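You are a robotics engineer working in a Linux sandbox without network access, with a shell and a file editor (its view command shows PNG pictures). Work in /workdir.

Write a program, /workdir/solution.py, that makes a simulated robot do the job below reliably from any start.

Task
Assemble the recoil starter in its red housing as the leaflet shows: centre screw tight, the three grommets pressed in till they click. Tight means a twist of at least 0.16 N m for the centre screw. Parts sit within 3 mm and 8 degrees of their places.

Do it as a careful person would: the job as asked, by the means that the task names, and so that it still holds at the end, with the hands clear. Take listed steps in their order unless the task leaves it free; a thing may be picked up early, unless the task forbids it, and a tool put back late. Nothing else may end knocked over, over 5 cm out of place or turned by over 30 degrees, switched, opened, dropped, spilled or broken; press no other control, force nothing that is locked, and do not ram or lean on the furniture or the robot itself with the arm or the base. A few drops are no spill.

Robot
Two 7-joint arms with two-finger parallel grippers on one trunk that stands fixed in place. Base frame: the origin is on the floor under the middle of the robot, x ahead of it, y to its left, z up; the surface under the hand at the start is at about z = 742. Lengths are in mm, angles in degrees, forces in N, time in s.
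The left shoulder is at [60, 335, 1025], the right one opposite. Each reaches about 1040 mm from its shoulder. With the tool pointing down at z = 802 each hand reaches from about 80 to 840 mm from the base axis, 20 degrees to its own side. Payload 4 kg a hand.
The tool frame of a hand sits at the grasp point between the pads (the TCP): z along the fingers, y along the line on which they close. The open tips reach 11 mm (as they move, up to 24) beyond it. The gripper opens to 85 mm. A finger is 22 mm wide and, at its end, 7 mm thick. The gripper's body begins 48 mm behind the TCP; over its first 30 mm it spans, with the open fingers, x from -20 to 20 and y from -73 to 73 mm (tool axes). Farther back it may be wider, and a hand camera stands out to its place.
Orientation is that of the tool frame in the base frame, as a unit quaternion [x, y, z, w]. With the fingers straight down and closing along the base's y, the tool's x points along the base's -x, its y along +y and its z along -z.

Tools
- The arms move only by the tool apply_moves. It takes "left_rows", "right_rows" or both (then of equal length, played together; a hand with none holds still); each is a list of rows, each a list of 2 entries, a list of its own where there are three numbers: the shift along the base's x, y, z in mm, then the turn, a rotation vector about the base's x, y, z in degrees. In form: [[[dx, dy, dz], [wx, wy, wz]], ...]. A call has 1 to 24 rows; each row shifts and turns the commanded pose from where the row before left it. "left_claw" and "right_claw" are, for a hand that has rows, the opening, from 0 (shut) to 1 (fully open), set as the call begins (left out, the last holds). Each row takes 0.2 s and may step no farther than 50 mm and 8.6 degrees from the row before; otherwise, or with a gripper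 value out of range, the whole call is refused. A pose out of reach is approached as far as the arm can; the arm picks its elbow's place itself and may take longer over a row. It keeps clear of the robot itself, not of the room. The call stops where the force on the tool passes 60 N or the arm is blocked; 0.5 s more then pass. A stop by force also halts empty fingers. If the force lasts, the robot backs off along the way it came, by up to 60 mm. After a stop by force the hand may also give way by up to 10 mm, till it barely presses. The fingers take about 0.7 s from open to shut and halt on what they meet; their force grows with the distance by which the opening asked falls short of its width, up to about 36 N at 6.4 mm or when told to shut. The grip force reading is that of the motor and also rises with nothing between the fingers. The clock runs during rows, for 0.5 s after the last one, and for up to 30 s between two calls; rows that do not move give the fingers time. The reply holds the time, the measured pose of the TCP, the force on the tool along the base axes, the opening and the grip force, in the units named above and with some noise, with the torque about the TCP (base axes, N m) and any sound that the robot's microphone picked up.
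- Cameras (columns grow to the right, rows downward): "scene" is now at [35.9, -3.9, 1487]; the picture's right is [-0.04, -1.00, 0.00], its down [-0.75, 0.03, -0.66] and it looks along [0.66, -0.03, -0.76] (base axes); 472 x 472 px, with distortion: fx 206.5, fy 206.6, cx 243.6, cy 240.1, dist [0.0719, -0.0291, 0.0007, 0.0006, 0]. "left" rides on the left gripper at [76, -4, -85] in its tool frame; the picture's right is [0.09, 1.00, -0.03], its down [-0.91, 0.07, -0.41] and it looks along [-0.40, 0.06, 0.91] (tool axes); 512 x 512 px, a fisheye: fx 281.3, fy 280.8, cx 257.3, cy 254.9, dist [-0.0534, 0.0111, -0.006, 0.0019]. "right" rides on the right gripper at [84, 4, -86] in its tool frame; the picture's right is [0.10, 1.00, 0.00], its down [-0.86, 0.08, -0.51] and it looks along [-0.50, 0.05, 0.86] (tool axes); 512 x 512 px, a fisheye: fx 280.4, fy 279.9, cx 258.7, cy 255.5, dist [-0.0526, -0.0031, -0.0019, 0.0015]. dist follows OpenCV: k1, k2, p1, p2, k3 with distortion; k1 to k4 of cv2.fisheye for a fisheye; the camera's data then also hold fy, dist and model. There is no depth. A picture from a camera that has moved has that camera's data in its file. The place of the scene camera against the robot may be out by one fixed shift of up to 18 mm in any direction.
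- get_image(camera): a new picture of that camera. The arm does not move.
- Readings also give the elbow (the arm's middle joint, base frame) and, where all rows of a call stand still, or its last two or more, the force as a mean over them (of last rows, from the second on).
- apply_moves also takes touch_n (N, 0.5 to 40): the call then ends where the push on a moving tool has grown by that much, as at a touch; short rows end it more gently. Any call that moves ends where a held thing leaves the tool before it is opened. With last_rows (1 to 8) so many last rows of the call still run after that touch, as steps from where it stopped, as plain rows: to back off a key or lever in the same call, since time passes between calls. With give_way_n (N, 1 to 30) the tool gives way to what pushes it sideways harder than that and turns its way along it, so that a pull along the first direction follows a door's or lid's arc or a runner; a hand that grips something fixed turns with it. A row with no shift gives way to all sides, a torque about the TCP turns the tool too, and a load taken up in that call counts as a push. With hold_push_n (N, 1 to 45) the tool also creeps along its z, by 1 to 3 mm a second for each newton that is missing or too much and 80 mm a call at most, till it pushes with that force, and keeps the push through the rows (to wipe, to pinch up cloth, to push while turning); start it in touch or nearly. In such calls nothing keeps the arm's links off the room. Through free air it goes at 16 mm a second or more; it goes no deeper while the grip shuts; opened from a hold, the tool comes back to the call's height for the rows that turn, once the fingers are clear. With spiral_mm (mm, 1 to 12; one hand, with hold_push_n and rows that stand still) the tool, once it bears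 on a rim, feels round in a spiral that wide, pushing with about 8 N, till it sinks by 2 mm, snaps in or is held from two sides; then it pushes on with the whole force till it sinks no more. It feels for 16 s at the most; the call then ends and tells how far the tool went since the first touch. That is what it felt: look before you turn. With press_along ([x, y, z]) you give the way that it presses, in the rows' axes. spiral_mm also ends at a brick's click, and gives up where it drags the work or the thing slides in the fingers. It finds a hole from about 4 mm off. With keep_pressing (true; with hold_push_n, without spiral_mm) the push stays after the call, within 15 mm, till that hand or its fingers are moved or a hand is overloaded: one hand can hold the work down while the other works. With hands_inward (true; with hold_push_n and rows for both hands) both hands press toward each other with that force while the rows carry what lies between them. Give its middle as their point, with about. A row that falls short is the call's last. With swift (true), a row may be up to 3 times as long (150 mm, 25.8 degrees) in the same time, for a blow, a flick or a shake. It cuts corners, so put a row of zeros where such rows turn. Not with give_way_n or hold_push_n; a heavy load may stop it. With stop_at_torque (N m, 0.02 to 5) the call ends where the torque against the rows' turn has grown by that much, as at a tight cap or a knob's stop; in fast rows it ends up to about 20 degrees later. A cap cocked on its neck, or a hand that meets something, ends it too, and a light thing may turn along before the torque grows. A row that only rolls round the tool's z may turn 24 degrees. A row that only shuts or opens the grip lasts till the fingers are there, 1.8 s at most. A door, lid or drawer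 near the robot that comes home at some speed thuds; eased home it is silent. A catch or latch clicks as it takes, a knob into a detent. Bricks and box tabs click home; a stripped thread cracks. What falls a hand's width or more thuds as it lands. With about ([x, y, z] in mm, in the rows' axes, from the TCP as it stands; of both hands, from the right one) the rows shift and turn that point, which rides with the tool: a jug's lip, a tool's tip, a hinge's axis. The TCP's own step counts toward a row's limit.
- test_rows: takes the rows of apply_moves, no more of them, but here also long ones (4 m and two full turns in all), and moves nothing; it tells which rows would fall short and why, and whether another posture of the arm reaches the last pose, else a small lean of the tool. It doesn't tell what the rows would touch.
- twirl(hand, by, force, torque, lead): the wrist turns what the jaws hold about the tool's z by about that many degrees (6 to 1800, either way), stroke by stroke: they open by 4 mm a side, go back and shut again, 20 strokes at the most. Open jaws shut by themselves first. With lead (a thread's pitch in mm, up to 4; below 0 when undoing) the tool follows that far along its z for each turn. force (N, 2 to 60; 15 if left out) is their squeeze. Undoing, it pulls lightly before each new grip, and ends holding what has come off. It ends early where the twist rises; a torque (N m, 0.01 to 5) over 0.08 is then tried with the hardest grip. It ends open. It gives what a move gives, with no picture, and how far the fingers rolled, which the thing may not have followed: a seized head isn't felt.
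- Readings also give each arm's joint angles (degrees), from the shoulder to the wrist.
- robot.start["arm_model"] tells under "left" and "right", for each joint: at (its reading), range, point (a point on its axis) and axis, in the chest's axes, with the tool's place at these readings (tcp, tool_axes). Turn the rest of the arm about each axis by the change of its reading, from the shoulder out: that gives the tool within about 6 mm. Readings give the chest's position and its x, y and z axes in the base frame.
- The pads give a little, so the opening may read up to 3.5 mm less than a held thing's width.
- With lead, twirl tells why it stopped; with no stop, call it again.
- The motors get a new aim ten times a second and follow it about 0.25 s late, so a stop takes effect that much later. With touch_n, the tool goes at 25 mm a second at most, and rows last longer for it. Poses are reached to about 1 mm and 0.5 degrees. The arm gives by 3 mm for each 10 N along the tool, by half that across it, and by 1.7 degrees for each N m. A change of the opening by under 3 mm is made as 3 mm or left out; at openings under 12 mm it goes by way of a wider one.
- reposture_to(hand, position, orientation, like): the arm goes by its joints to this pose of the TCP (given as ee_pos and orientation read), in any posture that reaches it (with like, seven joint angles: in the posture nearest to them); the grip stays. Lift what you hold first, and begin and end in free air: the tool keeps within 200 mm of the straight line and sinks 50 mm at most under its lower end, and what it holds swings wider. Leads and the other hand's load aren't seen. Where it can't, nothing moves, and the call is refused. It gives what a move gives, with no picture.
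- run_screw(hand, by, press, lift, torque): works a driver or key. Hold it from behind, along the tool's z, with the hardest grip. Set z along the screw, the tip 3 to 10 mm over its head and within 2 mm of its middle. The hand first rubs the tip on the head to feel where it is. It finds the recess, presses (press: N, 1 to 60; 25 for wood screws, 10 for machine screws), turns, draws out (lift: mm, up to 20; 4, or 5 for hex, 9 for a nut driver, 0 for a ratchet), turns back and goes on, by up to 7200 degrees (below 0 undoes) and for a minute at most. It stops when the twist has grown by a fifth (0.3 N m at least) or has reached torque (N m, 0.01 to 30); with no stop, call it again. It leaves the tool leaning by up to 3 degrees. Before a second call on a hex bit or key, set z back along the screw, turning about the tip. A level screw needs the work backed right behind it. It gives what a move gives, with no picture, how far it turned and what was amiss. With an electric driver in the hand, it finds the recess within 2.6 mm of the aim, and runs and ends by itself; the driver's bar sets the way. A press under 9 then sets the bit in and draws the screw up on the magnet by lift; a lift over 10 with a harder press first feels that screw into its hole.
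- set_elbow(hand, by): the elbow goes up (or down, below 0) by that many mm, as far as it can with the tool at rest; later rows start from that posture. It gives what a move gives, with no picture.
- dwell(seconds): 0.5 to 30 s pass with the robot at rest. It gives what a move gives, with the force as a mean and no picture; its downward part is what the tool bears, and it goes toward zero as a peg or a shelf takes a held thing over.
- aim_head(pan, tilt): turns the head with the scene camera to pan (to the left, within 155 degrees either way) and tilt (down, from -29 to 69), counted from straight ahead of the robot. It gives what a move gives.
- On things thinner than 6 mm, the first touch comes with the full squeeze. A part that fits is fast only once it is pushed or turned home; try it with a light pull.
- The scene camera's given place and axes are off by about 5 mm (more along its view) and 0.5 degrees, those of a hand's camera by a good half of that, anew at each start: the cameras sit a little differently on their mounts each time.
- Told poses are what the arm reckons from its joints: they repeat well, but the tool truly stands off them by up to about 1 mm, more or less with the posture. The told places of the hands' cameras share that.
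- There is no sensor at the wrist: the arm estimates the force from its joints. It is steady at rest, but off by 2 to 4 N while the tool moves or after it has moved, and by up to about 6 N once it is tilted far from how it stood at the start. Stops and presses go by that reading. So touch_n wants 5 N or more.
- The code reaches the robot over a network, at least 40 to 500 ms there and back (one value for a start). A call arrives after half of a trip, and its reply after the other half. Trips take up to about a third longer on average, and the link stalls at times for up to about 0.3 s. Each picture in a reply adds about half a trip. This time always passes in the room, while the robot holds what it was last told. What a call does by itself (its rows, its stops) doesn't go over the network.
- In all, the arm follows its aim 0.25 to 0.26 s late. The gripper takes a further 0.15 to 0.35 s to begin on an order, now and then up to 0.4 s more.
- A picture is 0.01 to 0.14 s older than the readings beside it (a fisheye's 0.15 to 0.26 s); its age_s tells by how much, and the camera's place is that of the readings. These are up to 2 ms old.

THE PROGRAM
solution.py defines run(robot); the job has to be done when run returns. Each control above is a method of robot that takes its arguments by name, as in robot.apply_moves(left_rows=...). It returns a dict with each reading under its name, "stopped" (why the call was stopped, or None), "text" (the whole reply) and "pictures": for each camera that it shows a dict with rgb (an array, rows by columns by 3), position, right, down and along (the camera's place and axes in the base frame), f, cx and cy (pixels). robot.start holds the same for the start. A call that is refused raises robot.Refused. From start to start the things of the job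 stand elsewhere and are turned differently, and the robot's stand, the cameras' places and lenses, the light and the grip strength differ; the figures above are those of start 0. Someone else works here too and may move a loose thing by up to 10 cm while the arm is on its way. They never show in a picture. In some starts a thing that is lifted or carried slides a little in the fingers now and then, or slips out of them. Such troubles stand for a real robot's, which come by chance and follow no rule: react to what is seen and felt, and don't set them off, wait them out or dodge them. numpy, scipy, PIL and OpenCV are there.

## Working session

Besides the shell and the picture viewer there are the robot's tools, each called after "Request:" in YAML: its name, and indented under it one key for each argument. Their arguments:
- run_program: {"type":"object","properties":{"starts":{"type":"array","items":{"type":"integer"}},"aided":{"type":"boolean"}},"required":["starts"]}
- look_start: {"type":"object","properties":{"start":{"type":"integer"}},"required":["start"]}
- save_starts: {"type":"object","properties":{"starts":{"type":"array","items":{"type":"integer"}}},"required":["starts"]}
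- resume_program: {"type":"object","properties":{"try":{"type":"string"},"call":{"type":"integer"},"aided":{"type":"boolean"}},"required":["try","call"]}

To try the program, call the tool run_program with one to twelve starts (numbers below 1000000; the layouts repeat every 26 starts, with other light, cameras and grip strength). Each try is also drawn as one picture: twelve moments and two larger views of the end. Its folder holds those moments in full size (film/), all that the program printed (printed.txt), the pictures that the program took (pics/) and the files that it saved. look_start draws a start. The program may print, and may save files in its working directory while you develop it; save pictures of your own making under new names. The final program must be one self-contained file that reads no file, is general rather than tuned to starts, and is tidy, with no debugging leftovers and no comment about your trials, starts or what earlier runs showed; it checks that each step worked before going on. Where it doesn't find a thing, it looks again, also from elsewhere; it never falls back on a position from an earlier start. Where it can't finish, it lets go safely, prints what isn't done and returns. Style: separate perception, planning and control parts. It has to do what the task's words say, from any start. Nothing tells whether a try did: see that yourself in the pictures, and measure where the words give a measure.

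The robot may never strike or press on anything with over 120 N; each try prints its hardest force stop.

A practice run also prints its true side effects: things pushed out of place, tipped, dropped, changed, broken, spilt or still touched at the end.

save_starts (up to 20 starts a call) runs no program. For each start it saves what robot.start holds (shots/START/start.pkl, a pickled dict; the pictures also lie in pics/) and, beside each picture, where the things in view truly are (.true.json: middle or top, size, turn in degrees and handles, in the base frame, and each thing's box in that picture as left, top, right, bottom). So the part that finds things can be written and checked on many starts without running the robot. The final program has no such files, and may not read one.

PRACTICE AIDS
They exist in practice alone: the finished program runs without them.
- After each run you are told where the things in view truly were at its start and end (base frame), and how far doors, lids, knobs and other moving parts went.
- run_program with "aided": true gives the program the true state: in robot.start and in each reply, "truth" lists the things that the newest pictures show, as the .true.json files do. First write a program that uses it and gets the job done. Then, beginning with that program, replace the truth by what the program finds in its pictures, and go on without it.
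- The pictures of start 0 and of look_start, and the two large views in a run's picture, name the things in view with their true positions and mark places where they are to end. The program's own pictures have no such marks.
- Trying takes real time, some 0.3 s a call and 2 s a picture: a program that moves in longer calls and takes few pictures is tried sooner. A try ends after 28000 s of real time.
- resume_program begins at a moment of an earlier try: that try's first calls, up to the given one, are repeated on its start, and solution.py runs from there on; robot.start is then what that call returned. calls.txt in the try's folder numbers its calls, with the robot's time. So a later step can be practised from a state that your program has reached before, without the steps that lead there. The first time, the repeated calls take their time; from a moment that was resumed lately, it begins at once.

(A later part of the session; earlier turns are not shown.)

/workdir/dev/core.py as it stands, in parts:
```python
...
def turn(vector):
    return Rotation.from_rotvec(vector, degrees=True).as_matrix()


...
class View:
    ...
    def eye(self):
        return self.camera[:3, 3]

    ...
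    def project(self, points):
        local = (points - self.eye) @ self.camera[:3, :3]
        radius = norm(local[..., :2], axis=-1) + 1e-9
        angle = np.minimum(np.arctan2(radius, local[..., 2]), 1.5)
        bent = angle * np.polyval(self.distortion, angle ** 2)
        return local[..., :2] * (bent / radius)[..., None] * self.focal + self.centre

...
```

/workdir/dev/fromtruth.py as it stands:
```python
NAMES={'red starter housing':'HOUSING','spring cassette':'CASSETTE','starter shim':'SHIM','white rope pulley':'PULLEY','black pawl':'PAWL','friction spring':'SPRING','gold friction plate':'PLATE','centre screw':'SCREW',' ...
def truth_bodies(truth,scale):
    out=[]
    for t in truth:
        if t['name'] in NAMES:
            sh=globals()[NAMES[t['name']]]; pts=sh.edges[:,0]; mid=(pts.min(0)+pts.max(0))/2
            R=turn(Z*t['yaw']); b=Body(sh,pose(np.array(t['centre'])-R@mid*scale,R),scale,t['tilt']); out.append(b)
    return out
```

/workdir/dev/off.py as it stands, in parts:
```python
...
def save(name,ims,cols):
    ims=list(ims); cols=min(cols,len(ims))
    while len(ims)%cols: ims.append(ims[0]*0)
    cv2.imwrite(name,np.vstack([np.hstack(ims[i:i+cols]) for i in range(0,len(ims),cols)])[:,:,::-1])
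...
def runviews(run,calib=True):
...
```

Request:
run_program:
  starts: [0,2,3,4,5,6,7,8,9,10,11,12]
  aided: true

```text
start 0: the program ran to its end; ended at 37 s after 22 calls; force stops 0; side effects: none; picture: runs/009_start0/film.png
truly, at the start (base frame, mm): red starter housing middle [659.0, 16.0, 765.0], turned -87.0 degrees; spring cassette middle [525.0, 104.0, 748.0], turned -54.0 degrees; starter shim middle [629.0, -131.0, 758.0], turned -102.0 degrees; white rope pulley middle [697.0, 169.0, 755.0], turned -102.0 degrees; black pawl middle [710.0, -136.0, 756.0], turned -3.0 degrees; black pawl middle [673.0, -134.0, 756.0], turned 10.0 degrees; friction spring middle [615.0, -186.0, 756.0], turned -74.0 degrees; gold friction plate middle [526.0, 281.0, 747.0], turned -88.0 degrees; centre screw middle [708.0, -164.0, 760.0], turned -84.0 degrees; rubber grommet middle [558.0, -101.0, 761.0], turned -96.0 degrees; rubber grommet middle [535.0, -151.0, 761.0], turned -94.0 degrees; rubber grommet middle [550.0, -177.0, 761.0], turned -96.0 degrees; orange ring nut middle [625.0, -392.0, 753.0], turned -39.0 degrees; iron impeller middle [529.0, -487.0, 755.0], turned -116.0 degrees; red neck ring middle [615.0, -465.0, 745.0]; grey hose tail middle [726.0, -405.0, 765.0], turned -90.0 degrees
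truly, at the end (base frame, mm): red starter housing middle [659.0, 16.0, 765.0], turned -87.0 degrees; spring cassette middle [525.0, 104.0, 748.0], turned -54.0 degrees; starter shim middle [629.0, -131.0, 758.0], turned -102.0 degrees; white rope pulley middle [697.0, 169.0, 755.0], turned -102.0 degrees; black pawl middle [710.0, -136.0, 756.0], turned -3.0 degrees; black pawl middle [673.0, -134.0, 756.0], turned 10.0 degrees; friction spring middle [615.0, -186.0, 756.0], turned -74.0 degrees; gold friction plate middle [526.0, 281.0, 747.0], turned -88.0 degrees; centre screw middle [708.0, -164.0, 760.0], turned -84.0 degrees; rubber grommet middle [558.0, -101.0, 761.0], turned -96.0 degrees; rubber grommet middle [535.0, -151.0, 761.0], turned -94.0 degrees; rubber grommet middle [550.0, -177.0, 761.0], turned -96.0 degrees; cross screwdriver middle [777.0, 30.0, 758.0], turned -113.0 degrees; recoil starter leaflet middle [945.0, 8.0, 869.0], turned -93.0 degrees; grey hose tail middle [726.0, -405.0, 765.0], turned -90.0 degrees; orange ring nut middle [625.0, -392.0, 753.0], turned -39.0 degrees
[[-0.58 -0.74  3.24  0.19 -0.06 -0.09]
 [-0.82 -0.56  3.6   0.18  0.02 -0.06]
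 [-0.75 -0.52  3.36  0.21 -0.05 -0.11]] [0.94 0.92 0.95]
[[ 2.55 -0.5  -1.96  0.08 -0.09  0.14]
 [ 2.33 -0.44 -1.7  -0.   -0.03  0.02]
 [ 2.43 -0.4  -1.84  0.05 -0.05  0.08]] [0.88 0.89 0.96]
105.4390150478913 [ 0.  -0.1  0.3]
21.4719478860618 [0.2 0.1 0.4]
[{'name': 'recoil starter leaflet', 'centre': [945.0, 8.0, 869.0], 'size': [402.0, 184.0, 254.0], 'yaw': -93.0, 'tilt': 0, 'foot_top_z': [742.0, 996.0]}]

start 2: the program ran to its end; ended at 29 s after 22 calls; force stops 0; side effects: none; picture: runs/009_start2/film.png
truly, at the start (base frame, mm): red starter housing middle [578.0, -19.0, 760.0], turned -71.0 degrees; spring cassette middle [466.0, 165.0, 743.0], turned -63.0 degrees; starter shim middle [598.0, -140.0, 756.0], turned -94.0 degrees; white rope pulley middle [645.0, 183.0, 750.0], turned -89.0 degrees; black pawl middle [663.0, -120.0, 751.0], turned 7.0 degrees; black pawl middle [634.0, -118.0, 751.0], turned -4.0 degrees; friction spring middle [578.0, -185.0, 751.0], turned -103.0 degrees; gold friction plate middle [474.0, 255.0, 742.0], turned -79.0 degrees; centre screw middle [640.0, -213.0, 755.0], turned -77.0 degrees; rubber grommet middle [526.0, -118.0, 756.0], turned -94.0 degrees; rubber grommet middle [503.0, -138.0, 755.0], turned -100.0 degrees; rubber grommet middle [494.0, -198.0, 755.0], turned -76.0 degrees; orange ring nut middle [531.0, -347.0, 748.0], turned -38.0 degrees; red neck ring middle [568.0, -478.0, 741.0]; iron impeller middle [478.0, -498.0, 750.0], turned -72.0 degrees; grey hose tail middle [678.0, -474.0, 759.0], turned -140.0 degrees
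truly, at the end (base frame, mm): red starter housing middle [578.0, -19.0, 760.0], turned -71.0 degrees; spring cassette middle [466.0, 165.0, 743.0], turned -63.0 degrees; starter shim middle [598.0, -140.0, 756.0], turned -94.0 degrees; white rope pulley middle [645.0, 183.0, 750.0], turned -89.0 degrees; black pawl middle [663.0, -120.0, 751.0], turned 7.0 degrees; black pawl middle [634.0, -118.0, 751.0], turned -4.0 degrees; friction spring middle [578.0, -185.0, 751.0], turned -103.0 degrees; gold friction plate middle [474.0, 255.0, 742.0], turned -79.0 degrees; centre screw middle [640.0, -213.0, 755.0], turned -77.0 degrees; rubber grommet middle [526.0, -118.0, 756.0], turned -94.0 degrees; rubber grommet middle [503.0, -138.0, 755.0], turned -100.0 degrees; rubber grommet middle [494.0, -198.0, 755.0], turned -76.0 degrees; cross screwdriver middle [770.0, -13.0, 753.0], turned -95.0 degrees; orange ring nut middle [531.0, -347.0, 748.0], turned -38.0 degrees; new filter middle [607.0, 427.0, 764.0], turned -48.0 degrees; grey hose tail middle [678.0, -474.0, 759.0], turned -140.0 degrees
[[ 1.11  2.14  2.04  0.07 -0.08  0.07]
 [ 0.97  2.03  2.41  0.09 -0.03  0.06]
 [ 1.09  2.07  2.16  0.03 -0.14  0.02]] [0.92 0.94 0.91]
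[[-0.35 -2.25  0.65  0.05 -0.14  0.2 ]
 [-0.49 -2.27  0.81  0.03 -0.16  0.07]
 [-0.29 -2.24  0.42  0.03 -0.1   0.12]] [0.95 0.96 0.96]
153.40103023617564 [ 0.3 -0.8  0.7]
69.25619376415011 [ 0.2 -0.8  0.5]
[{'name': 'recoil starter leaflet', 'centre': [919.0, 54.0, 874.0], 'size': [432.0, 198.0, 273.0], 'yaw': -96.0, 'tilt': 0, 'foot_top_z': [738.0, 1011.0]}]

start 3: the program ran to its end; ended at 27 s after 22 calls; force stops 0; side effects: none; picture: runs/009_start3/film.png
truly, at the start (base frame, mm): red starter housing middle [676.0, 37.0, 770.0], turned -96.0 degrees; spring cassette middle [599.0, 157.0, 754.0], turned -105.0 degrees; starter shim middle [687.0, -84.0, 766.0], turned -94.0 degrees; white rope pulley middle [763.0, 136.0, 761.0], turned -92.0 degrees; black pawl middle [752.0, -87.0, 762.0], turned -11.0 degrees; black pawl middle [726.0, -91.0, 762.0], turned -1.0 degrees; friction spring middle [682.0, -130.0, 762.0], turned -99.0 degrees; gold friction plate middle [767.0, 328.0, 753.0], turned -85.0 degrees; centre screw middle [766.0, -123.0, 766.0], turned -84.0 degrees; rubber grommet middle [608.0, -58.0, 766.0], turned -103.0 degrees; rubber grommet middle [620.0, -100.0, 766.0], turned -96.0 degrees; rubber grommet middle [616.0, -135.0, 766.0], turned -96.0 degrees; orange ring nut middle [625.0, -310.0, 760.0], turned -73.0 degrees; iron impeller middle [523.0, -438.0, 762.0], turned -130.0 degrees; red neck ring middle [731.0, -434.0, 752.0]; grey hose tail middle [800.0, -371.0, 772.0], turned -115.0 degrees
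truly, at the end (base frame, mm): red starter housing middle [676.0, 37.0, 770.0], turned -96.0 degrees; spring cassette middle [599.0, 157.0, 754.0], turned -105.0 degrees; starter shim middle [687.0, -84.0, 766.0], turned -94.0 degrees; white rope pulley middle [763.0, 136.0, 761.0], turned -92.0 degrees; black pawl middle [752.0, -87.0, 762.0], turned -11.0 degrees; black pawl middle [726.0, -91.0, 762.0], turned -1.0 degrees; friction spring middle [682.0, -130.0, 762.0], turned -99.0 degrees; gold friction plate middle [767.0, 328.0, 753.0], turned -85.0 degrees; centre screw middle [766.0, -123.0, 766.0], turned -84.0 degrees; rubber grommet middle [608.0, -58.0, 766.0], turned -103.0 degrees; rubber grommet middle [620.0, -100.0, 766.0], turned -96.0 degrees; rubber grommet middle [616.0, -135.0, 766.0], turned -96.0 degrees; cross screwdriver middle [849.0, 101.0, 763.0], turned -88.0 degrees; orange ring nut middle [625.0, -310.0, 760.0], turned -73.0 degrees; recoil starter leaflet middle [992.0, 92.0, 874.0], turned -100.0 degrees; grey hose tail middle [800.0, -371.0, 772.0], turned -115.0 degrees
[[-0.94  1.73  3.69  0.19 -0.05  0.08]
 [-1.4   1.69  4.09  0.18  0.04 -0.  ]
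 [-1.43  1.78  4.01  0.19  0.09  0.02]] [0.98 0.96 0.97]
[[ 1.04  5.9   0.67 -0.01 -0.1  -0.07]
 [ 0.74  5.94  1.    0.01 -0.   -0.07]
 [ 0.67  5.98  1.06  0.05  0.03 -0.05]] [0.96 0.96 0.98]
29.396187721839965 [-0.1 -0.2 -0.1]
1.084487049199538 [ 0.16 -0.46  0.13]
[{'name': 'recoil starter leaflet', 'centre': [992.0, 92.0, 874.0], 'size': [398.0, 182.0, 251.0], 'yaw': -100.0, 'tilt': 0, 'foot_top_z': [749.0, 1000.0]}]

start 4: the program ran to its end; ended at 27 s after 22 calls; force stops 0; side effects: none; picture: runs/009_start4/film.png
truly, at the start (base frame, mm): red starter housing middle [586.0, 28.0, 766.0], turned -100.0 degrees; spring cassette middle [462.0, 313.0, 748.0], turned -28.0 degrees; starter shim middle [617.0, -71.0, 762.0], turned -92.0 degrees; white rope pulley middle [653.0, 227.0, 756.0], turned -86.0 degrees; black pawl middle [640.0, -104.0, 757.0], turned -17.0 degrees; black pawl middle [677.0, -105.0, 757.0], turned 18.0 degrees; friction spring middle [607.0, -133.0, 757.0], turned -59.0 degrees; gold friction plate middle [499.0, 168.0, 747.0], turned -81.0 degrees; centre screw middle [701.0, -125.0, 765.0], turned -78.0 degrees; rubber grommet middle [513.0, -62.0, 761.0], turned -97.0 degrees; rubber grommet middle [519.0, -106.0, 761.0], turned -103.0 degrees; rubber grommet middle [529.0, -165.0, 762.0], turned -77.0 degrees; orange ring nut middle [567.0, -335.0, 753.0], turned -49.0 degrees; cross screwdriver middle [746.0, 125.0, 758.0], turned -101.0 degrees; scrap tray middle [695.0, 460.0, 757.0], turned -89.0 degrees; new filter middle [512.0, 580.0, 770.0], turned -69.0 degrees
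truly, at the end (base frame, mm): red starter housing middle [586.0, 28.0, 766.0], turned -100.0 degrees; spring cassette middle [462.0, 313.0, 748.0], turned -28.0 degrees; starter shim middle [617.0, -71.0, 762.0], turned -92.0 degrees; white rope pulley middle [653.0, 227.0, 756.0], turned -86.0 degrees; black pawl middle [640.0, -104.0, 757.0], turned -17.0 degrees; black pawl middle [677.0, -105.0, 757.0], turned 18.0 degrees; friction spring middle [607.0, -133.0, 757.0], turned -59.0 degrees; gold friction plate middle [499.0, 168.0, 747.0], turned -81.0 degrees; centre screw middle [701.0, -125.0, 765.0], turned -78.0 degrees; rubber grommet middle [513.0, -62.0, 761.0], turned -97.0 degrees; rubber grommet middle [519.0, -106.0, 761.0], turned -103.0 degrees; rubber grommet middle [529.0, -165.0, 762.0], turned -77.0 degrees; recoil starter leaflet middle [914.0, 49.0, 879.0], turned -88.0 degrees; cross screwdriver middle [746.0, 125.0, 758.0], turned -101.0 degrees; orange ring nut middle [567.0, -335.0, 753.0], turned -49.0 degrees; grey hose tail middle [765.0, -379.0, 765.0], turned -90.0 degrees
[[ 0.49  2.59 -1.21  0.05 -0.08 -0.08]
 [ 0.27  2.5  -1.01  0.04 -0.08  0.01]
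 [ 0.33  2.49 -0.97 -0.   -0.04 -0.  ]] [0.92 0.98 0.95]
[[ 6.77  1.43 -2.3   0.31 -0.08 -0.  ]
 [ 6.75  1.52 -2.13  0.24 -0.   -0.  ]
 [ 6.7   1.48 -2.15  0.25 -0.02  0.01]] [0.95 0.91 0.98]
107.75367279614704 [ 0.5 -0.2  0.2]
25.323958204918654 [ 0.4 -0.4  0.5]
[{'name': 'recoil starter leaflet', 'centre': [914.0, 49.0, 879.0], 'size': [433.0, 198.0, 273.0], 'yaw': -88.0, 'tilt': 0, 'foot_top_z': [742.0, 1016.0]}]

start 5: the program ran to its end; ended at 29 s after 22 calls; force stops 0; side effects: none; picture: runs/009_start5/film.png
truly, at the start (base frame, mm): red starter housing middle [581.0, 69.0, 766.0], turned -119.0 degrees; spring cassette middle [497.0, 217.0, 748.0], turned -33.0 degrees; starter shim middle [600.0, -54.0, 758.0], turned -81.0 degrees; white rope pulley middle [624.0, 287.0, 756.0], turned -90.0 degrees; black pawl middle [681.0, -24.0, 756.0], turned 0.0 degrees; black pawl middle [647.0, -56.0, 756.0], turned 8.0 degrees; friction spring middle [585.0, -104.0, 756.0], turned -93.0 degrees; gold friction plate middle [463.0, 332.0, 747.0], turned -86.0 degrees; centre screw middle [687.0, -71.0, 761.0], turned -76.0 degrees; rubber grommet middle [509.0, -35.0, 761.0], turned -92.0 degrees; rubber grommet middle [527.0, -71.0, 762.0], turned -86.0 degrees; rubber grommet middle [517.0, -126.0, 761.0], turned -67.0 degrees; orange ring nut middle [582.0, -284.0, 753.0], turned -60.0 degrees; red neck ring middle [594.0, -397.0, 745.0]; grey hose tail middle [663.0, -383.0, 765.0], turned -36.0 degrees; iron impeller middle [509.0, -424.0, 756.0], turned -87.0 degrees
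truly, at the end (base frame, mm): red starter housing middle [581.0, 69.0, 766.0], turned -119.0 degrees; spring cassette middle [497.0, 217.0, 748.0], turned -33.0 degrees; starter shim middle [600.0, -54.0, 758.0], turned -81.0 degrees; white rope pulley middle [624.0, 287.0, 756.0], turned -90.0 degrees; black pawl middle [681.0, -24.0, 756.0], turned 0.0 degrees; black pawl middle [647.0, -56.0, 756.0], turned 8.0 degrees; friction spring middle [585.0, -104.0, 756.0], turned -93.0 degrees; gold friction plate middle [463.0, 332.0, 747.0], turned -86.0 degrees; centre screw middle [687.0, -71.0, 761.0], turned -76.0 degrees; rubber grommet middle [509.0, -35.0, 761.0], turned -92.0 degrees; rubber grommet middle [527.0, -71.0, 762.0], turned -86.0 degrees; rubber grommet middle [517.0, -126.0, 761.0], turned -67.0 degrees; orange ring nut middle [582.0, -284.0, 753.0], turned -60.0 degrees; cross screwdriver middle [726.0, 152.0, 758.0], turned -102.0 degrees; new filter middle [483.0, 588.0, 768.0], turned -136.0 degrees; grey hose tail middle [663.0, -383.0, 765.0], turned -36.0 degrees
[[ 4.44 -2.21 -5.58  0.01 -0.06  0.42]
 [ 4.24 -2.12 -5.4  -0.03  0.03  0.37]
 [ 4.61 -2.14 -6.05 -0.08 -0.09  0.31]] [0.96 0.97 0.95]
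[[ 1.    0.95 -3.22  0.25  0.01 -0.21]
 [ 0.94  1.1  -2.79  0.24  0.08 -0.15]
 [ 1.37  1.16 -3.45  0.28 -0.11 -0.17]] [0.97 0.94 0.97]
102.7323965252117 [ 0.2 -1.1  0.7]
22.31205257830436 [ 0.5 -0.9  0.8]
[{'name': 'recoil starter leaflet', 'centre': [880.0, 193.0, 866.0], 'size': [390.0, 179.0, 247.0], 'yaw': -83.0, 'tilt': 0, 'foot_top_z': [742.0, 989.0]}]

start 6: the program ran to its end; ended at 28 s after 22 calls; force stops 0; side effects: none; picture: runs/009_start6/film.png
truly, at the start (base frame, mm): red starter housing middle [601.0, 63.0, 756.0], turned -76.0 degrees; spring cassette middle [470.0, 108.0, 739.0], turned -90.0 degrees; starter shim middle [583.0, -92.0, 749.0], turned -78.0 degrees; white rope pulley middle [607.0, 255.0, 746.0], turned -100.0 degrees; black pawl middle [628.0, -112.0, 747.0], turned -1.0 degrees; black pawl middle [624.0, -64.0, 747.0], turned 15.0 degrees; friction spring middle [589.0, -131.0, 747.0], turned -106.0 degrees; gold friction plate middle [482.0, 262.0, 738.0], turned -112.0 degrees; centre screw middle [667.0, -143.0, 755.0], turned -90.0 degrees; rubber grommet middle [507.0, -62.0, 751.0], turned -103.0 degrees; rubber grommet middle [524.0, -109.0, 752.0], turned -90.0 degrees; rubber grommet middle [499.0, -143.0, 751.0], turned -89.0 degrees; orange ring nut middle [594.0, -363.0, 745.0], turned -46.0 degrees; cross screwdriver middle [692.0, 106.0, 749.0], turned -62.0 degrees
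truly, at the end (base frame, mm): red starter housing middle [601.0, 63.0, 756.0], turned -76.0 degrees; spring cassette middle [470.0, 108.0, 739.0], turned -90.0 degrees; starter shim middle [583.0, -92.0, 749.0], turned -78.0 degrees; white rope pulley middle [607.0, 255.0, 746.0], turned -100.0 degrees; black pawl middle [628.0, -112.0, 747.0], turned -1.0 degrees; black pawl middle [624.0, -64.0, 747.0], turned 15.0 degrees; friction spring middle [589.0, -131.0, 747.0], turned -106.0 degrees; gold friction plate middle [482.0, 262.0, 738.0], turned -112.0 degrees; centre screw middle [667.0, -143.0, 755.0], turned -90.0 degrees; rubber grommet middle [507.0, -62.0, 751.0], turned -103.0 degrees; rubber grommet middle [524.0, -109.0, 752.0], turned -90.0 degrees; rubber grommet middle [499.0, -143.0, 751.0], turned -89.0 degrees; recoil starter leaflet middle [879.0, 39.0, 872.0], turned -90.0 degrees; cross screwdriver middle [692.0, 106.0, 749.0], turned -62.0 degrees; orange ring nut middle [594.0, -363.0, 745.0], turned -46.0 degrees; new filter middle [488.0, 529.0, 758.0], turned -90.0 degrees
[[ 0.58 -1.28  0.66 -0.07 -0.05 -0.03]
 [ 0.31 -1.28  1.13 -0.03  0.01 -0.02]
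 [ 0.43 -1.22  1.02 -0.05  0.03 -0.03]] [0.93 0.98 0.98]
[[ 2.57  1.8   1.58 -0.   -0.21 -0.03]
 [ 2.31  1.85  2.   -0.04 -0.14 -0.  ]
 [ 2.26  1.87  1.9  -0.   -0.13 -0.01]] [0.89 0.92 0.98]
130.06267632690117 [-0.7 -1.1  0.5]
48.553158766839374 [-0.6 -1.1  0.4]
[{'name': 'recoil starter leaflet', 'centre': [879.0, 39.0, 872.0], 'size': [436.0, 200.0, 275.0], 'yaw': -90.0, 'tilt': 0, 'foot_top_z': [734.0, 1009.0]}]

start 7: the program ran to its end; ended at 29 s after 22 calls; force stops 0; side effects: none; picture: runs/009_start7/film.png
truly, at the start (base frame, mm): red starter housing middle [628.0, 76.0, 754.0], turned -89.0 degrees; spring cassette middle [504.0, 194.0, 737.0], turned -52.0 degrees; starter shim middle [625.0, -54.0, 750.0], turned -84.0 degrees; white rope pulley middle [669.0, 280.0, 744.0], turned -124.0 degrees; black pawl middle [696.0, -50.0, 745.0], turned 7.0 degrees; black pawl middle [658.0, -93.0, 745.0], turned 11.0 degrees; friction spring middle [594.0, -112.0, 745.0], turned -91.0 degrees; gold friction plate middle [473.0, 306.0, 736.0], turned -65.0 degrees; centre screw middle [698.0, -120.0, 753.0], turned -88.0 degrees; rubber grommet middle [553.0, -55.0, 750.0], turned -88.0 degrees; rubber grommet middle [534.0, -89.0, 749.0], turned -68.0 degrees; rubber grommet middle [540.0, -128.0, 749.0], turned -101.0 degrees; orange ring nut middle [608.0, -301.0, 742.0], turned -137.0 degrees; iron impeller middle [507.0, -398.0, 744.0], turned -56.0 degrees; red neck ring middle [688.0, -406.0, 734.0]; cross screwdriver middle [754.0, 26.0, 746.0], turned -96.0 degrees
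truly, at the end (base frame, mm): red starter housing middle [628.0, 76.0, 754.0], turned -89.0 degrees; spring cassette middle [504.0, 194.0, 737.0], turned -52.0 degrees; starter shim middle [625.0, -54.0, 750.0], turned -84.0 degrees; white rope pulley middle [669.0, 280.0, 744.0], turned -124.0 degrees; black pawl middle [696.0, -50.0, 745.0], turned 7.0 degrees; black pawl middle [658.0, -93.0, 745.0], turned 11.0 degrees; friction spring middle [594.0, -112.0, 745.0], turned -91.0 degrees; gold friction plate middle [473.0, 306.0, 736.0], turned -65.0 degrees; centre screw middle [698.0, -120.0, 753.0], turned -88.0 degrees; rubber grommet middle [553.0, -55.0, 750.0], turned -88.0 degrees; rubber grommet middle [534.0, -89.0, 749.0], turned -68.0 degrees; rubber grommet middle [540.0, -128.0, 749.0], turned -101.0 degrees; cross screwdriver middle [754.0, 26.0, 746.0], turned -96.0 degrees; orange ring nut middle [608.0, -301.0, 742.0], turned -137.0 degrees; recoil starter leaflet middle [903.0, 94.0, 861.0], turned -92.0 degrees; grey hose tail middle [761.0, -390.0, 753.0], turned -103.0 degrees
[[-3.02 -1.4   4.27  0.34 -0.17 -0.04]
 [-3.44 -1.35  4.52  0.25 -0.13 -0.02]
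 [-3.37 -1.4   4.4   0.27 -0.16 -0.04]] [0.97 0.93 0.95]
[[ 2.06  0.94 -1.32  0.01 -0.06  0.11]
 [ 1.91  1.15 -0.74 -0.02 -0.04  0.12]
 [ 1.94  1.15 -0.79 -0.02  0.04  0.11]] [0.96 0.91 0.96]
94.80276058568927 [-0.3 -0.5  0.1]
13.019728863443447 [-0.2 -1.   0.6]
[{'name': 'recoil starter leaflet', 'centre': [903.0, 94.0, 861.0], 'size': [408.0, 187.0, 258.0], 'yaw': -92.0, 'tilt': 0, 'foot_top_z': [732.0, 989.0]}]

start 8: the program ran to its end; ended at 27 s after 22 calls; force stops 0; side effects: none; picture: runs/009_start8/film.png
truly, at the start (base frame, mm): red starter housing middle [562.0, 25.0, 753.0], turned -91.0 degrees; spring cassette middle [480.0, 181.0, 736.0], turned -66.0 degrees; starter shim middle [580.0, -123.0, 745.0], turned -87.0 degrees; white rope pulley middle [641.0, 181.0, 743.0], turned -92.0 degrees; black pawl middle [685.0, -107.0, 744.0], turned -2.0 degrees; black pawl middle [629.0, -127.0, 744.0], turned 9.0 degrees; friction spring middle [612.0, -187.0, 744.0], turned -91.0 degrees; gold friction plate middle [488.0, 260.0, 735.0], turned -100.0 degrees; centre screw middle [646.0, -179.0, 748.0], turned -91.0 degrees; rubber grommet middle [524.0, -106.0, 749.0], turned -91.0 degrees; rubber grommet middle [504.0, -135.0, 748.0], turned -103.0 degrees; rubber grommet middle [501.0, -182.0, 748.0], turned -97.0 degrees; orange ring nut middle [551.0, -355.0, 742.0], turned -84.0 degrees; iron impeller middle [463.0, -471.0, 744.0], turned -39.0 degrees; red neck ring middle [611.0, -445.0, 734.0]; grey hose tail middle [730.0, -451.0, 753.0], turned -41.0 degrees
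truly, at the end (base frame, mm): red starter housing middle [562.0, 25.0, 753.0], turned -91.0 degrees; spring cassette middle [480.0, 181.0, 736.0], turned -66.0 degrees; starter shim middle [580.0, -123.0, 745.0], turned -87.0 degrees; white rope pulley middle [641.0, 181.0, 743.0], turned -92.0 degrees; black pawl middle [685.0, -107.0, 744.0], turned -2.0 degrees; black pawl middle [629.0, -127.0, 744.0], turned 9.0 degrees; friction spring middle [612.0, -187.0, 744.0], turned -91.0 degrees; gold friction plate middle [488.0, 260.0, 735.0], turned -100.0 degrees; centre screw middle [646.0, -179.0, 748.0], turned -91.0 degrees; rubber grommet middle [524.0, -106.0, 749.0], turned -91.0 degrees; rubber grommet middle [504.0, -135.0, 748.0], turned -103.0 degrees; rubber grommet middle [501.0, -182.0, 748.0], turned -97.0 degrees; cross screwdriver middle [720.0, 27.0, 746.0], turned -81.0 degrees; recoil starter leaflet middle [871.0, 4.0, 868.0], turned -90.0 degrees; orange ring nut middle [551.0, -355.0, 742.0], turned -84.0 degrees; new filter middle [499.0, 514.0, 755.0], turned -124.0 degrees
[[ 1.18 -0.32 -5.24  0.19 -0.02  0.  ]
 [ 0.91 -0.33 -5.1   0.14  0.01 -0.03]
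 [ 0.98 -0.26 -5.18  0.12  0.02 -0.01]] [0.93 0.98 0.96]
[[-1.51  2.18  2.57  0.05 -0.04  0.1 ]
 [-1.61  2.29  2.67 -0.07  0.01  0.12]
 [-1.56  2.27  2.69 -0.09  0.13  0.1 ]] [0.87 0.94 0.98]
134.6627691664263 [ 0.  -0.6  0.4]
50.734961780734125 [ 0.2 -0.7  0. ]
[{'name': 'recoil starter leaflet', 'centre': [871.0, 4.0, 868.0], 'size': [433.0, 198.0, 273.0], 'yaw': -90.0, 'tilt': 0, 'foot_top_z': [731.0, 1004.0]}]

start 9: the program ran to its end; ended at 32 s after 22 calls; force stops 0; side effects: none; picture: runs/009_start9/film.png
truly, at the start (base frame, mm): red starter housing middle [613.0, 41.0, 770.0], turned -89.0 degrees; spring cassette middle [493.0, 175.0, 753.0], turned -37.0 degrees; starter shim middle [624.0, -88.0, 763.0], turned -81.0 degrees; white rope pulley middle [665.0, 212.0, 760.0], turned -116.0 degrees; black pawl middle [696.0, -63.0, 761.0], turned 3.0 degrees; black pawl middle [636.0, -123.0, 761.0], turned 142.0 degrees; friction spring middle [652.0, -53.0, 761.0], turned -96.0 degrees; gold friction plate middle [569.0, 344.0, 752.0], turned -75.0 degrees; centre screw middle [700.0, -129.0, 769.0], turned -88.0 degrees; rubber grommet middle [535.0, -56.0, 765.0], turned -75.0 degrees; rubber grommet middle [538.0, -87.0, 765.0], turned -94.0 degrees; rubber grommet middle [544.0, -146.0, 766.0], turned -89.0 degrees; scrap tray middle [693.0, 441.0, 762.0], turned -110.0 degrees; orange ring nut middle [625.0, -309.0, 759.0], turned -68.0 degrees; cross screwdriver middle [768.0, 162.0, 762.0], turned -88.0 degrees; new filter middle [539.0, 600.0, 776.0], turned -83.0 degrees
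truly, at the end (base frame, mm): red starter housing middle [613.0, 41.0, 770.0], turned -89.0 degrees; spring cassette middle [493.0, 175.0, 753.0], turned -37.0 degrees; starter shim middle [624.0, -88.0, 763.0], turned -81.0 degrees; white rope pulley middle [665.0, 212.0, 760.0], turned -116.0 degrees; black pawl middle [696.0, -63.0, 761.0], turned 3.0 degrees; black pawl middle [636.0, -123.0, 761.0], turned 142.0 degrees; friction spring middle [652.0, -53.0, 761.0], turned -96.0 degrees; gold friction plate middle [569.0, 344.0, 752.0], turned -75.0 degrees; centre screw middle [700.0, -129.0, 769.0], turned -88.0 degrees; rubber grommet middle [535.0, -56.0, 765.0], turned -75.0 degrees; rubber grommet middle [538.0, -87.0, 765.0], turned -94.0 degrees; rubber grommet middle [544.0, -146.0, 766.0], turned -89.0 degrees; orange ring nut middle [625.0, -309.0, 759.0], turned -68.0 degrees; cross screwdriver middle [768.0, 162.0, 762.0], turned -88.0 degrees; recoil starter leaflet middle [915.0, 142.0, 880.0], turned -91.0 degrees; red neck ring middle [629.0, -386.0, 751.0]
[[-0.29 -0.58  2.15 -0.05 -0.11  0.07]
 [-0.47 -0.42  2.58 -0.03  0.03  0.09]
 [-0.54 -0.34  2.41 -0.06 -0.02  0.04]] [0.91 0.94 0.92]
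[[ 2.74  2.07 -2.93  0.09 -0.02  0.05]
 [ 2.47  2.07 -2.77  0.05  0.02  0.02]
 [ 2.33  2.01 -3.07  0.11 -0.02 -0.02]] [0.95 0.91 0.95]
93.86107757958428 [ 0.  -0.3  0.3]
11.975038587529866 [ 0.  -0.5 -0.2]
[{'name': 'recoil starter leaflet', 'centre': [915.0, 142.0, 880.0], 'size': [418.0, 192.0, 264.0], 'yaw': -91.0, 'tilt': 0, 'foot_top_z': [748.0, 1012.0]}]

start 10: the program ran to its end; ended at 38 s after 22 calls; force stops 0; side effects: none; picture: runs/009_start10/film.png
truly, at the start (base frame, mm): red starter housing middle [590.0, 68.0, 759.0], turned -99.0 degrees; spring cassette middle [515.0, 190.0, 742.0], turned -51.0 degrees; starter shim middle [589.0, -69.0, 751.0], turned -93.0 degrees; white rope pulley middle [655.0, 229.0, 749.0], turned -95.0 degrees; black pawl middle [661.0, -66.0, 750.0], turned -8.0 degrees; black pawl middle [627.0, -59.0, 750.0], turned -8.0 degrees; friction spring middle [593.0, -116.0, 750.0], turned -89.0 degrees; gold friction plate middle [590.0, 342.0, 741.0], turned -81.0 degrees; centre screw middle [673.0, -114.0, 754.0], turned -81.0 degrees; rubber grommet middle [549.0, -52.0, 754.0], turned -90.0 degrees; rubber grommet middle [515.0, -106.0, 754.0], turned -85.0 degrees; rubber grommet middle [536.0, -141.0, 755.0], turned -88.0 degrees; orange ring nut middle [577.0, -298.0, 747.0], turned -33.0 degrees; new filter middle [455.0, 500.0, 763.0], turned -111.0 degrees; red neck ring middle [671.0, -409.0, 739.0]; cross screwdriver middle [730.0, 78.0, 751.0], turned -89.0 degrees
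truly, at the end (base frame, mm): red starter housing middle [590.0, 68.0, 759.0], turned -99.0 degrees; spring cassette middle [515.0, 190.0, 742.0], turned -51.0 degrees; starter shim middle [589.0, -69.0, 751.0], turned -93.0 degrees; white rope pulley middle [655.0, 229.0, 749.0], turned -95.0 degrees; black pawl middle [661.0, -66.0, 750.0], turned -8.0 degrees; black pawl middle [627.0, -59.0, 750.0], turned -8.0 degrees; friction spring middle [593.0, -116.0, 750.0], turned -89.0 degrees; gold friction plate middle [590.0, 342.0, 741.0], turned -81.0 degrees; centre screw middle [673.0, -114.0, 754.0], turned -81.0 degrees; rubber grommet middle [549.0, -52.0, 754.0], turned -90.0 degrees; rubber grommet middle [515.0, -106.0, 754.0], turned -85.0 degrees; rubber grommet middle [536.0, -141.0, 755.0], turned -88.0 degrees; cross screwdriver middle [730.0, 78.0, 751.0], turned -89.0 degrees; orange ring nut middle [577.0, -298.0, 747.0], turned -33.0 degrees; recoil starter leaflet middle [899.0, 70.0, 863.0], turned -83.0 degrees; new filter middle [455.0, 500.0, 763.0], turned -111.0 degrees
[[-3.27 -3.45  0.89  0.19  0.03  0.03]
 [-3.54 -3.48  1.44  0.25  0.04  0.02]
 [-3.41 -3.49  1.3   0.21  0.08  0.04]] [0.92 0.87 0.95]
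[[ 2.7   0.56  3.15  0.02  0.04  0.04]
 [ 2.32  0.73  3.46 -0.08 -0.03  0.04]
 [ 2.55  0.7   3.25 -0.03 -0.05  0.02]] [0.85 0.9  0.91]
117.0518904776244 [-0.6 -1.3  0.3]
35.5509230432134 [-0.6 -1.   0.5]
[{'name': 'recoil starter leaflet', 'centre': [899.0, 70.0, 863.0], 'size': [400.0, 183.0, 252.0], 'yaw': -83.0, 'tilt': 0, 'foot_top_z': [736.0, 989.0]}]

start 11: the program ran to its end; ended at 35 s after 22 calls; force stops 0; side effects: none; picture: runs/009_start11/film.png
truly, at the start (base frame, mm): red starter housing middle [607.0, 2.0, 766.0], turned -87.0 degrees; spring cassette middle [539.0, 158.0, 748.0], turned -65.0 degrees; starter shim middle [619.0, -122.0, 760.0], turned -88.0 degrees; white rope pulley middle [709.0, 184.0, 756.0], turned -126.0 degrees; black pawl middle [674.0, -90.0, 757.0], turned 16.0 degrees; black pawl middle [649.0, -94.0, 757.0], turned -3.0 degrees; friction spring middle [668.0, -151.0, 757.0], turned -104.0 degrees; gold friction plate middle [582.0, 299.0, 747.0], turned -75.0 degrees; centre screw middle [683.0, -157.0, 761.0], turned -92.0 degrees; rubber grommet middle [526.0, -103.0, 761.0], turned -87.0 degrees; rubber grommet middle [565.0, -132.0, 762.0], turned -74.0 degrees; rubber grommet middle [534.0, -189.0, 762.0], turned -93.0 degrees; orange ring nut middle [579.0, -362.0, 753.0], turned -48.0 degrees; new filter middle [551.0, 433.0, 768.0], turned -89.0 degrees; iron impeller middle [487.0, -464.0, 756.0], turned -39.0 degrees; red neck ring middle [624.0, -477.0, 746.0]
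truly, at the end (base frame, mm): red starter housing middle [607.0, 2.0, 766.0], turned -87.0 degrees; spring cassette middle [539.0, 158.0, 748.0], turned -65.0 degrees; starter shim middle [619.0, -122.0, 760.0], turned -88.0 degrees; white rope pulley middle [709.0, 184.0, 756.0], turned -126.0 degrees; black pawl middle [674.0, -90.0, 757.0], turned 16.0 degrees; black pawl middle [649.0, -94.0, 757.0], turned -3.0 degrees; friction spring middle [668.0, -151.0, 757.0], turned -104.0 degrees; gold friction plate middle [582.0, 299.0, 747.0], turned -75.0 degrees; centre screw middle [683.0, -157.0, 761.0], turned -92.0 degrees; rubber grommet middle [526.0, -103.0, 761.0], turned -87.0 degrees; rubber grommet middle [565.0, -132.0, 762.0], turned -74.0 degrees; rubber grommet middle [534.0, -189.0, 762.0], turned -93.0 degrees; cross screwdriver middle [772.0, -32.0, 758.0], turned -93.0 degrees; new filter middle [551.0, 433.0, 768.0], turned -89.0 degrees; orange ring nut middle [579.0, -362.0, 753.0], turned -48.0 degrees; grey hose tail middle [778.0, -419.0, 765.0], turned -124.0 degrees
[[-2.99 -3.92  1.61  0.11 -0.08  0.08]
 [-3.32 -3.68  2.13  0.03  0.06  0.01]
 [-3.29 -3.56  1.87 -0.01 -0.    0.08]] [0.96 0.93 0.93]
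[[-0.07 -0.89  1.67  0.14 -0.1   0.19]
 [-0.17 -0.85  2.11  0.1   0.02  0.12]
 [-0.09 -0.76  1.85  0.12 -0.05  0.13]] [0.97 0.91 0.97]
120.46107619186205 [ 0.  -0.5  0.6]
37.02500019741319 [ 0.1 -0.3 -0.2]
[{'name': 'recoil starter leaflet', 'centre': [918.0, 96.0, 872.0], 'size': [409.0, 188.0, 259.0], 'yaw': -91.0, 'tilt': 0, 'foot_top_z': [743.0, 1001.0]}]

start 12: the program ran to its end; ended at 30 s after 22 calls; force stops 0; side effects: none; picture: runs/009_start12/film.png
truly, at the start (base frame, mm): red starter housing middle [536.0, -6.0, 759.0], turned -90.0 degrees; spring cassette middle [517.0, 152.0, 743.0], turned -75.0 degrees; starter shim middle [576.0, -135.0, 753.0], turned -91.0 degrees; white rope pulley middle [635.0, 108.0, 750.0], turned -79.0 degrees; black pawl middle [570.0, -189.0, 751.0], turned -21.0 degrees; black pawl middle [664.0, -154.0, 751.0], turned -25.0 degrees; friction spring middle [606.0, -185.0, 751.0], turned -91.0 degrees; gold friction plate middle [531.0, 273.0, 742.0], turned -91.0 degrees; centre screw middle [639.0, -218.0, 755.0], turned -79.0 degrees; rubber grommet middle [490.0, -124.0, 755.0], turned -109.0 degrees; rubber grommet middle [511.0, -154.0, 756.0], turned -94.0 degrees; rubber grommet middle [509.0, -190.0, 756.0], turned -94.0 degrees; orange ring nut middle [556.0, -373.0, 748.0], turned -82.0 degrees; red neck ring middle [564.0, -499.0, 741.0]; grey hose tail middle [690.0, -429.0, 760.0], turned -78.0 degrees; cross screwdriver middle [725.0, 81.0, 752.0], turned -97.0 degrees
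truly, at the end (base frame, mm): red starter housing middle [536.0, -6.0, 759.0], turned -90.0 degrees; spring cassette middle [517.0, 152.0, 743.0], turned -75.0 degrees; starter shim middle [576.0, -135.0, 753.0], turned -91.0 degrees; white rope pulley middle [635.0, 108.0, 750.0], turned -79.0 degrees; black pawl middle [570.0, -189.0, 751.0], turned -21.0 degrees; black pawl middle [664.0, -154.0, 751.0], turned -25.0 degrees; friction spring middle [606.0, -185.0, 751.0], turned -91.0 degrees; gold friction plate middle [531.0, 273.0, 742.0], turned -91.0 degrees; centre screw middle [639.0, -218.0, 755.0], turned -79.0 degrees; rubber grommet middle [490.0, -124.0, 755.0], turned -109.0 degrees; rubber grommet middle [511.0, -154.0, 756.0], turned -94.0 degrees; rubber grommet middle [509.0, -190.0, 756.0], turned -94.0 degrees; recoil starter leaflet middle [869.0, -46.0, 866.0], turned -92.0 degrees; orange ring nut middle [556.0, -373.0, 748.0], turned -82.0 degrees; grey hose tail middle [690.0, -429.0, 760.0], turned -78.0 degrees; cross screwdriver middle [725.0, 81.0, 752.0], turned -97.0 degrees
[[ 3.01 -2.26  0.46  0.21 -0.06  0.06]
 [ 2.49 -2.19  1.01  0.21  0.01  0.03]
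 [ 2.46 -2.09  1.01  0.13  0.04 -0.02]] [0.94 0.95 0.92]
[[ 1.09  0.06  0.33  0.05 -0.06  0.18]
 [ 0.84  0.14  0.82 -0.01  0.    0.16]
 [ 0.82  0.12  0.78 -0.05  0.11  0.18]] [0.95 0.93 0.96]
155.35379975185447 [ 0.3 -0.4  0.6]
70.96709923276808 [-0.3 -0.5  0. ]
[{'name': 'recoil starter leaflet', 'centre': [869.0, -46.0, 866.0], 'size': [405.0, 186.0, 256.0], 'yaw': -92.0, 'tilt': 0, 'foot_top_z': [738.0, 994.0]}]
```

```bash
cd /workdir/dev && cat > v4.py <<'E'
from off import *
ims=[];tr=[]
for s in [0,2,3,4,5,6,7,8,9,10,11,12]:
    V,log=runviews(f'009_start{s}'); vs=list(V.values())
    lf=[t for v in vs for t in v.truth if 'leaflet' in t['name'] and 'recoil' in t['name']][0]
    v=min(vs[3:5],key=lambda v:abs(v.eye[1]-lf['centre'][1]))
    u,w=np.meshgrid(np.linspace(-.5,.5,520),np.linspace(.5,-.5,330))
    sx,sy,sz=lf['size']
    P=np.stack([u*sx,w*sy*.95,w*sz],-1)@turn(Z*lf['yaw']).T+lf['centre']
    ims.append(cv2.remap(v.rgb,v.project(P).astype(np.float32),None,cv2.INTER_CUBIC))
    tr.append(np.ascontiguousarray(vs[-1].rgb[::-1,::-1][130:512,110:400]))
save('/tmp/a.png',ims,3); save('/tmp/b.png',tr,6)
E
python v4.py
```

```text
(no output)
```

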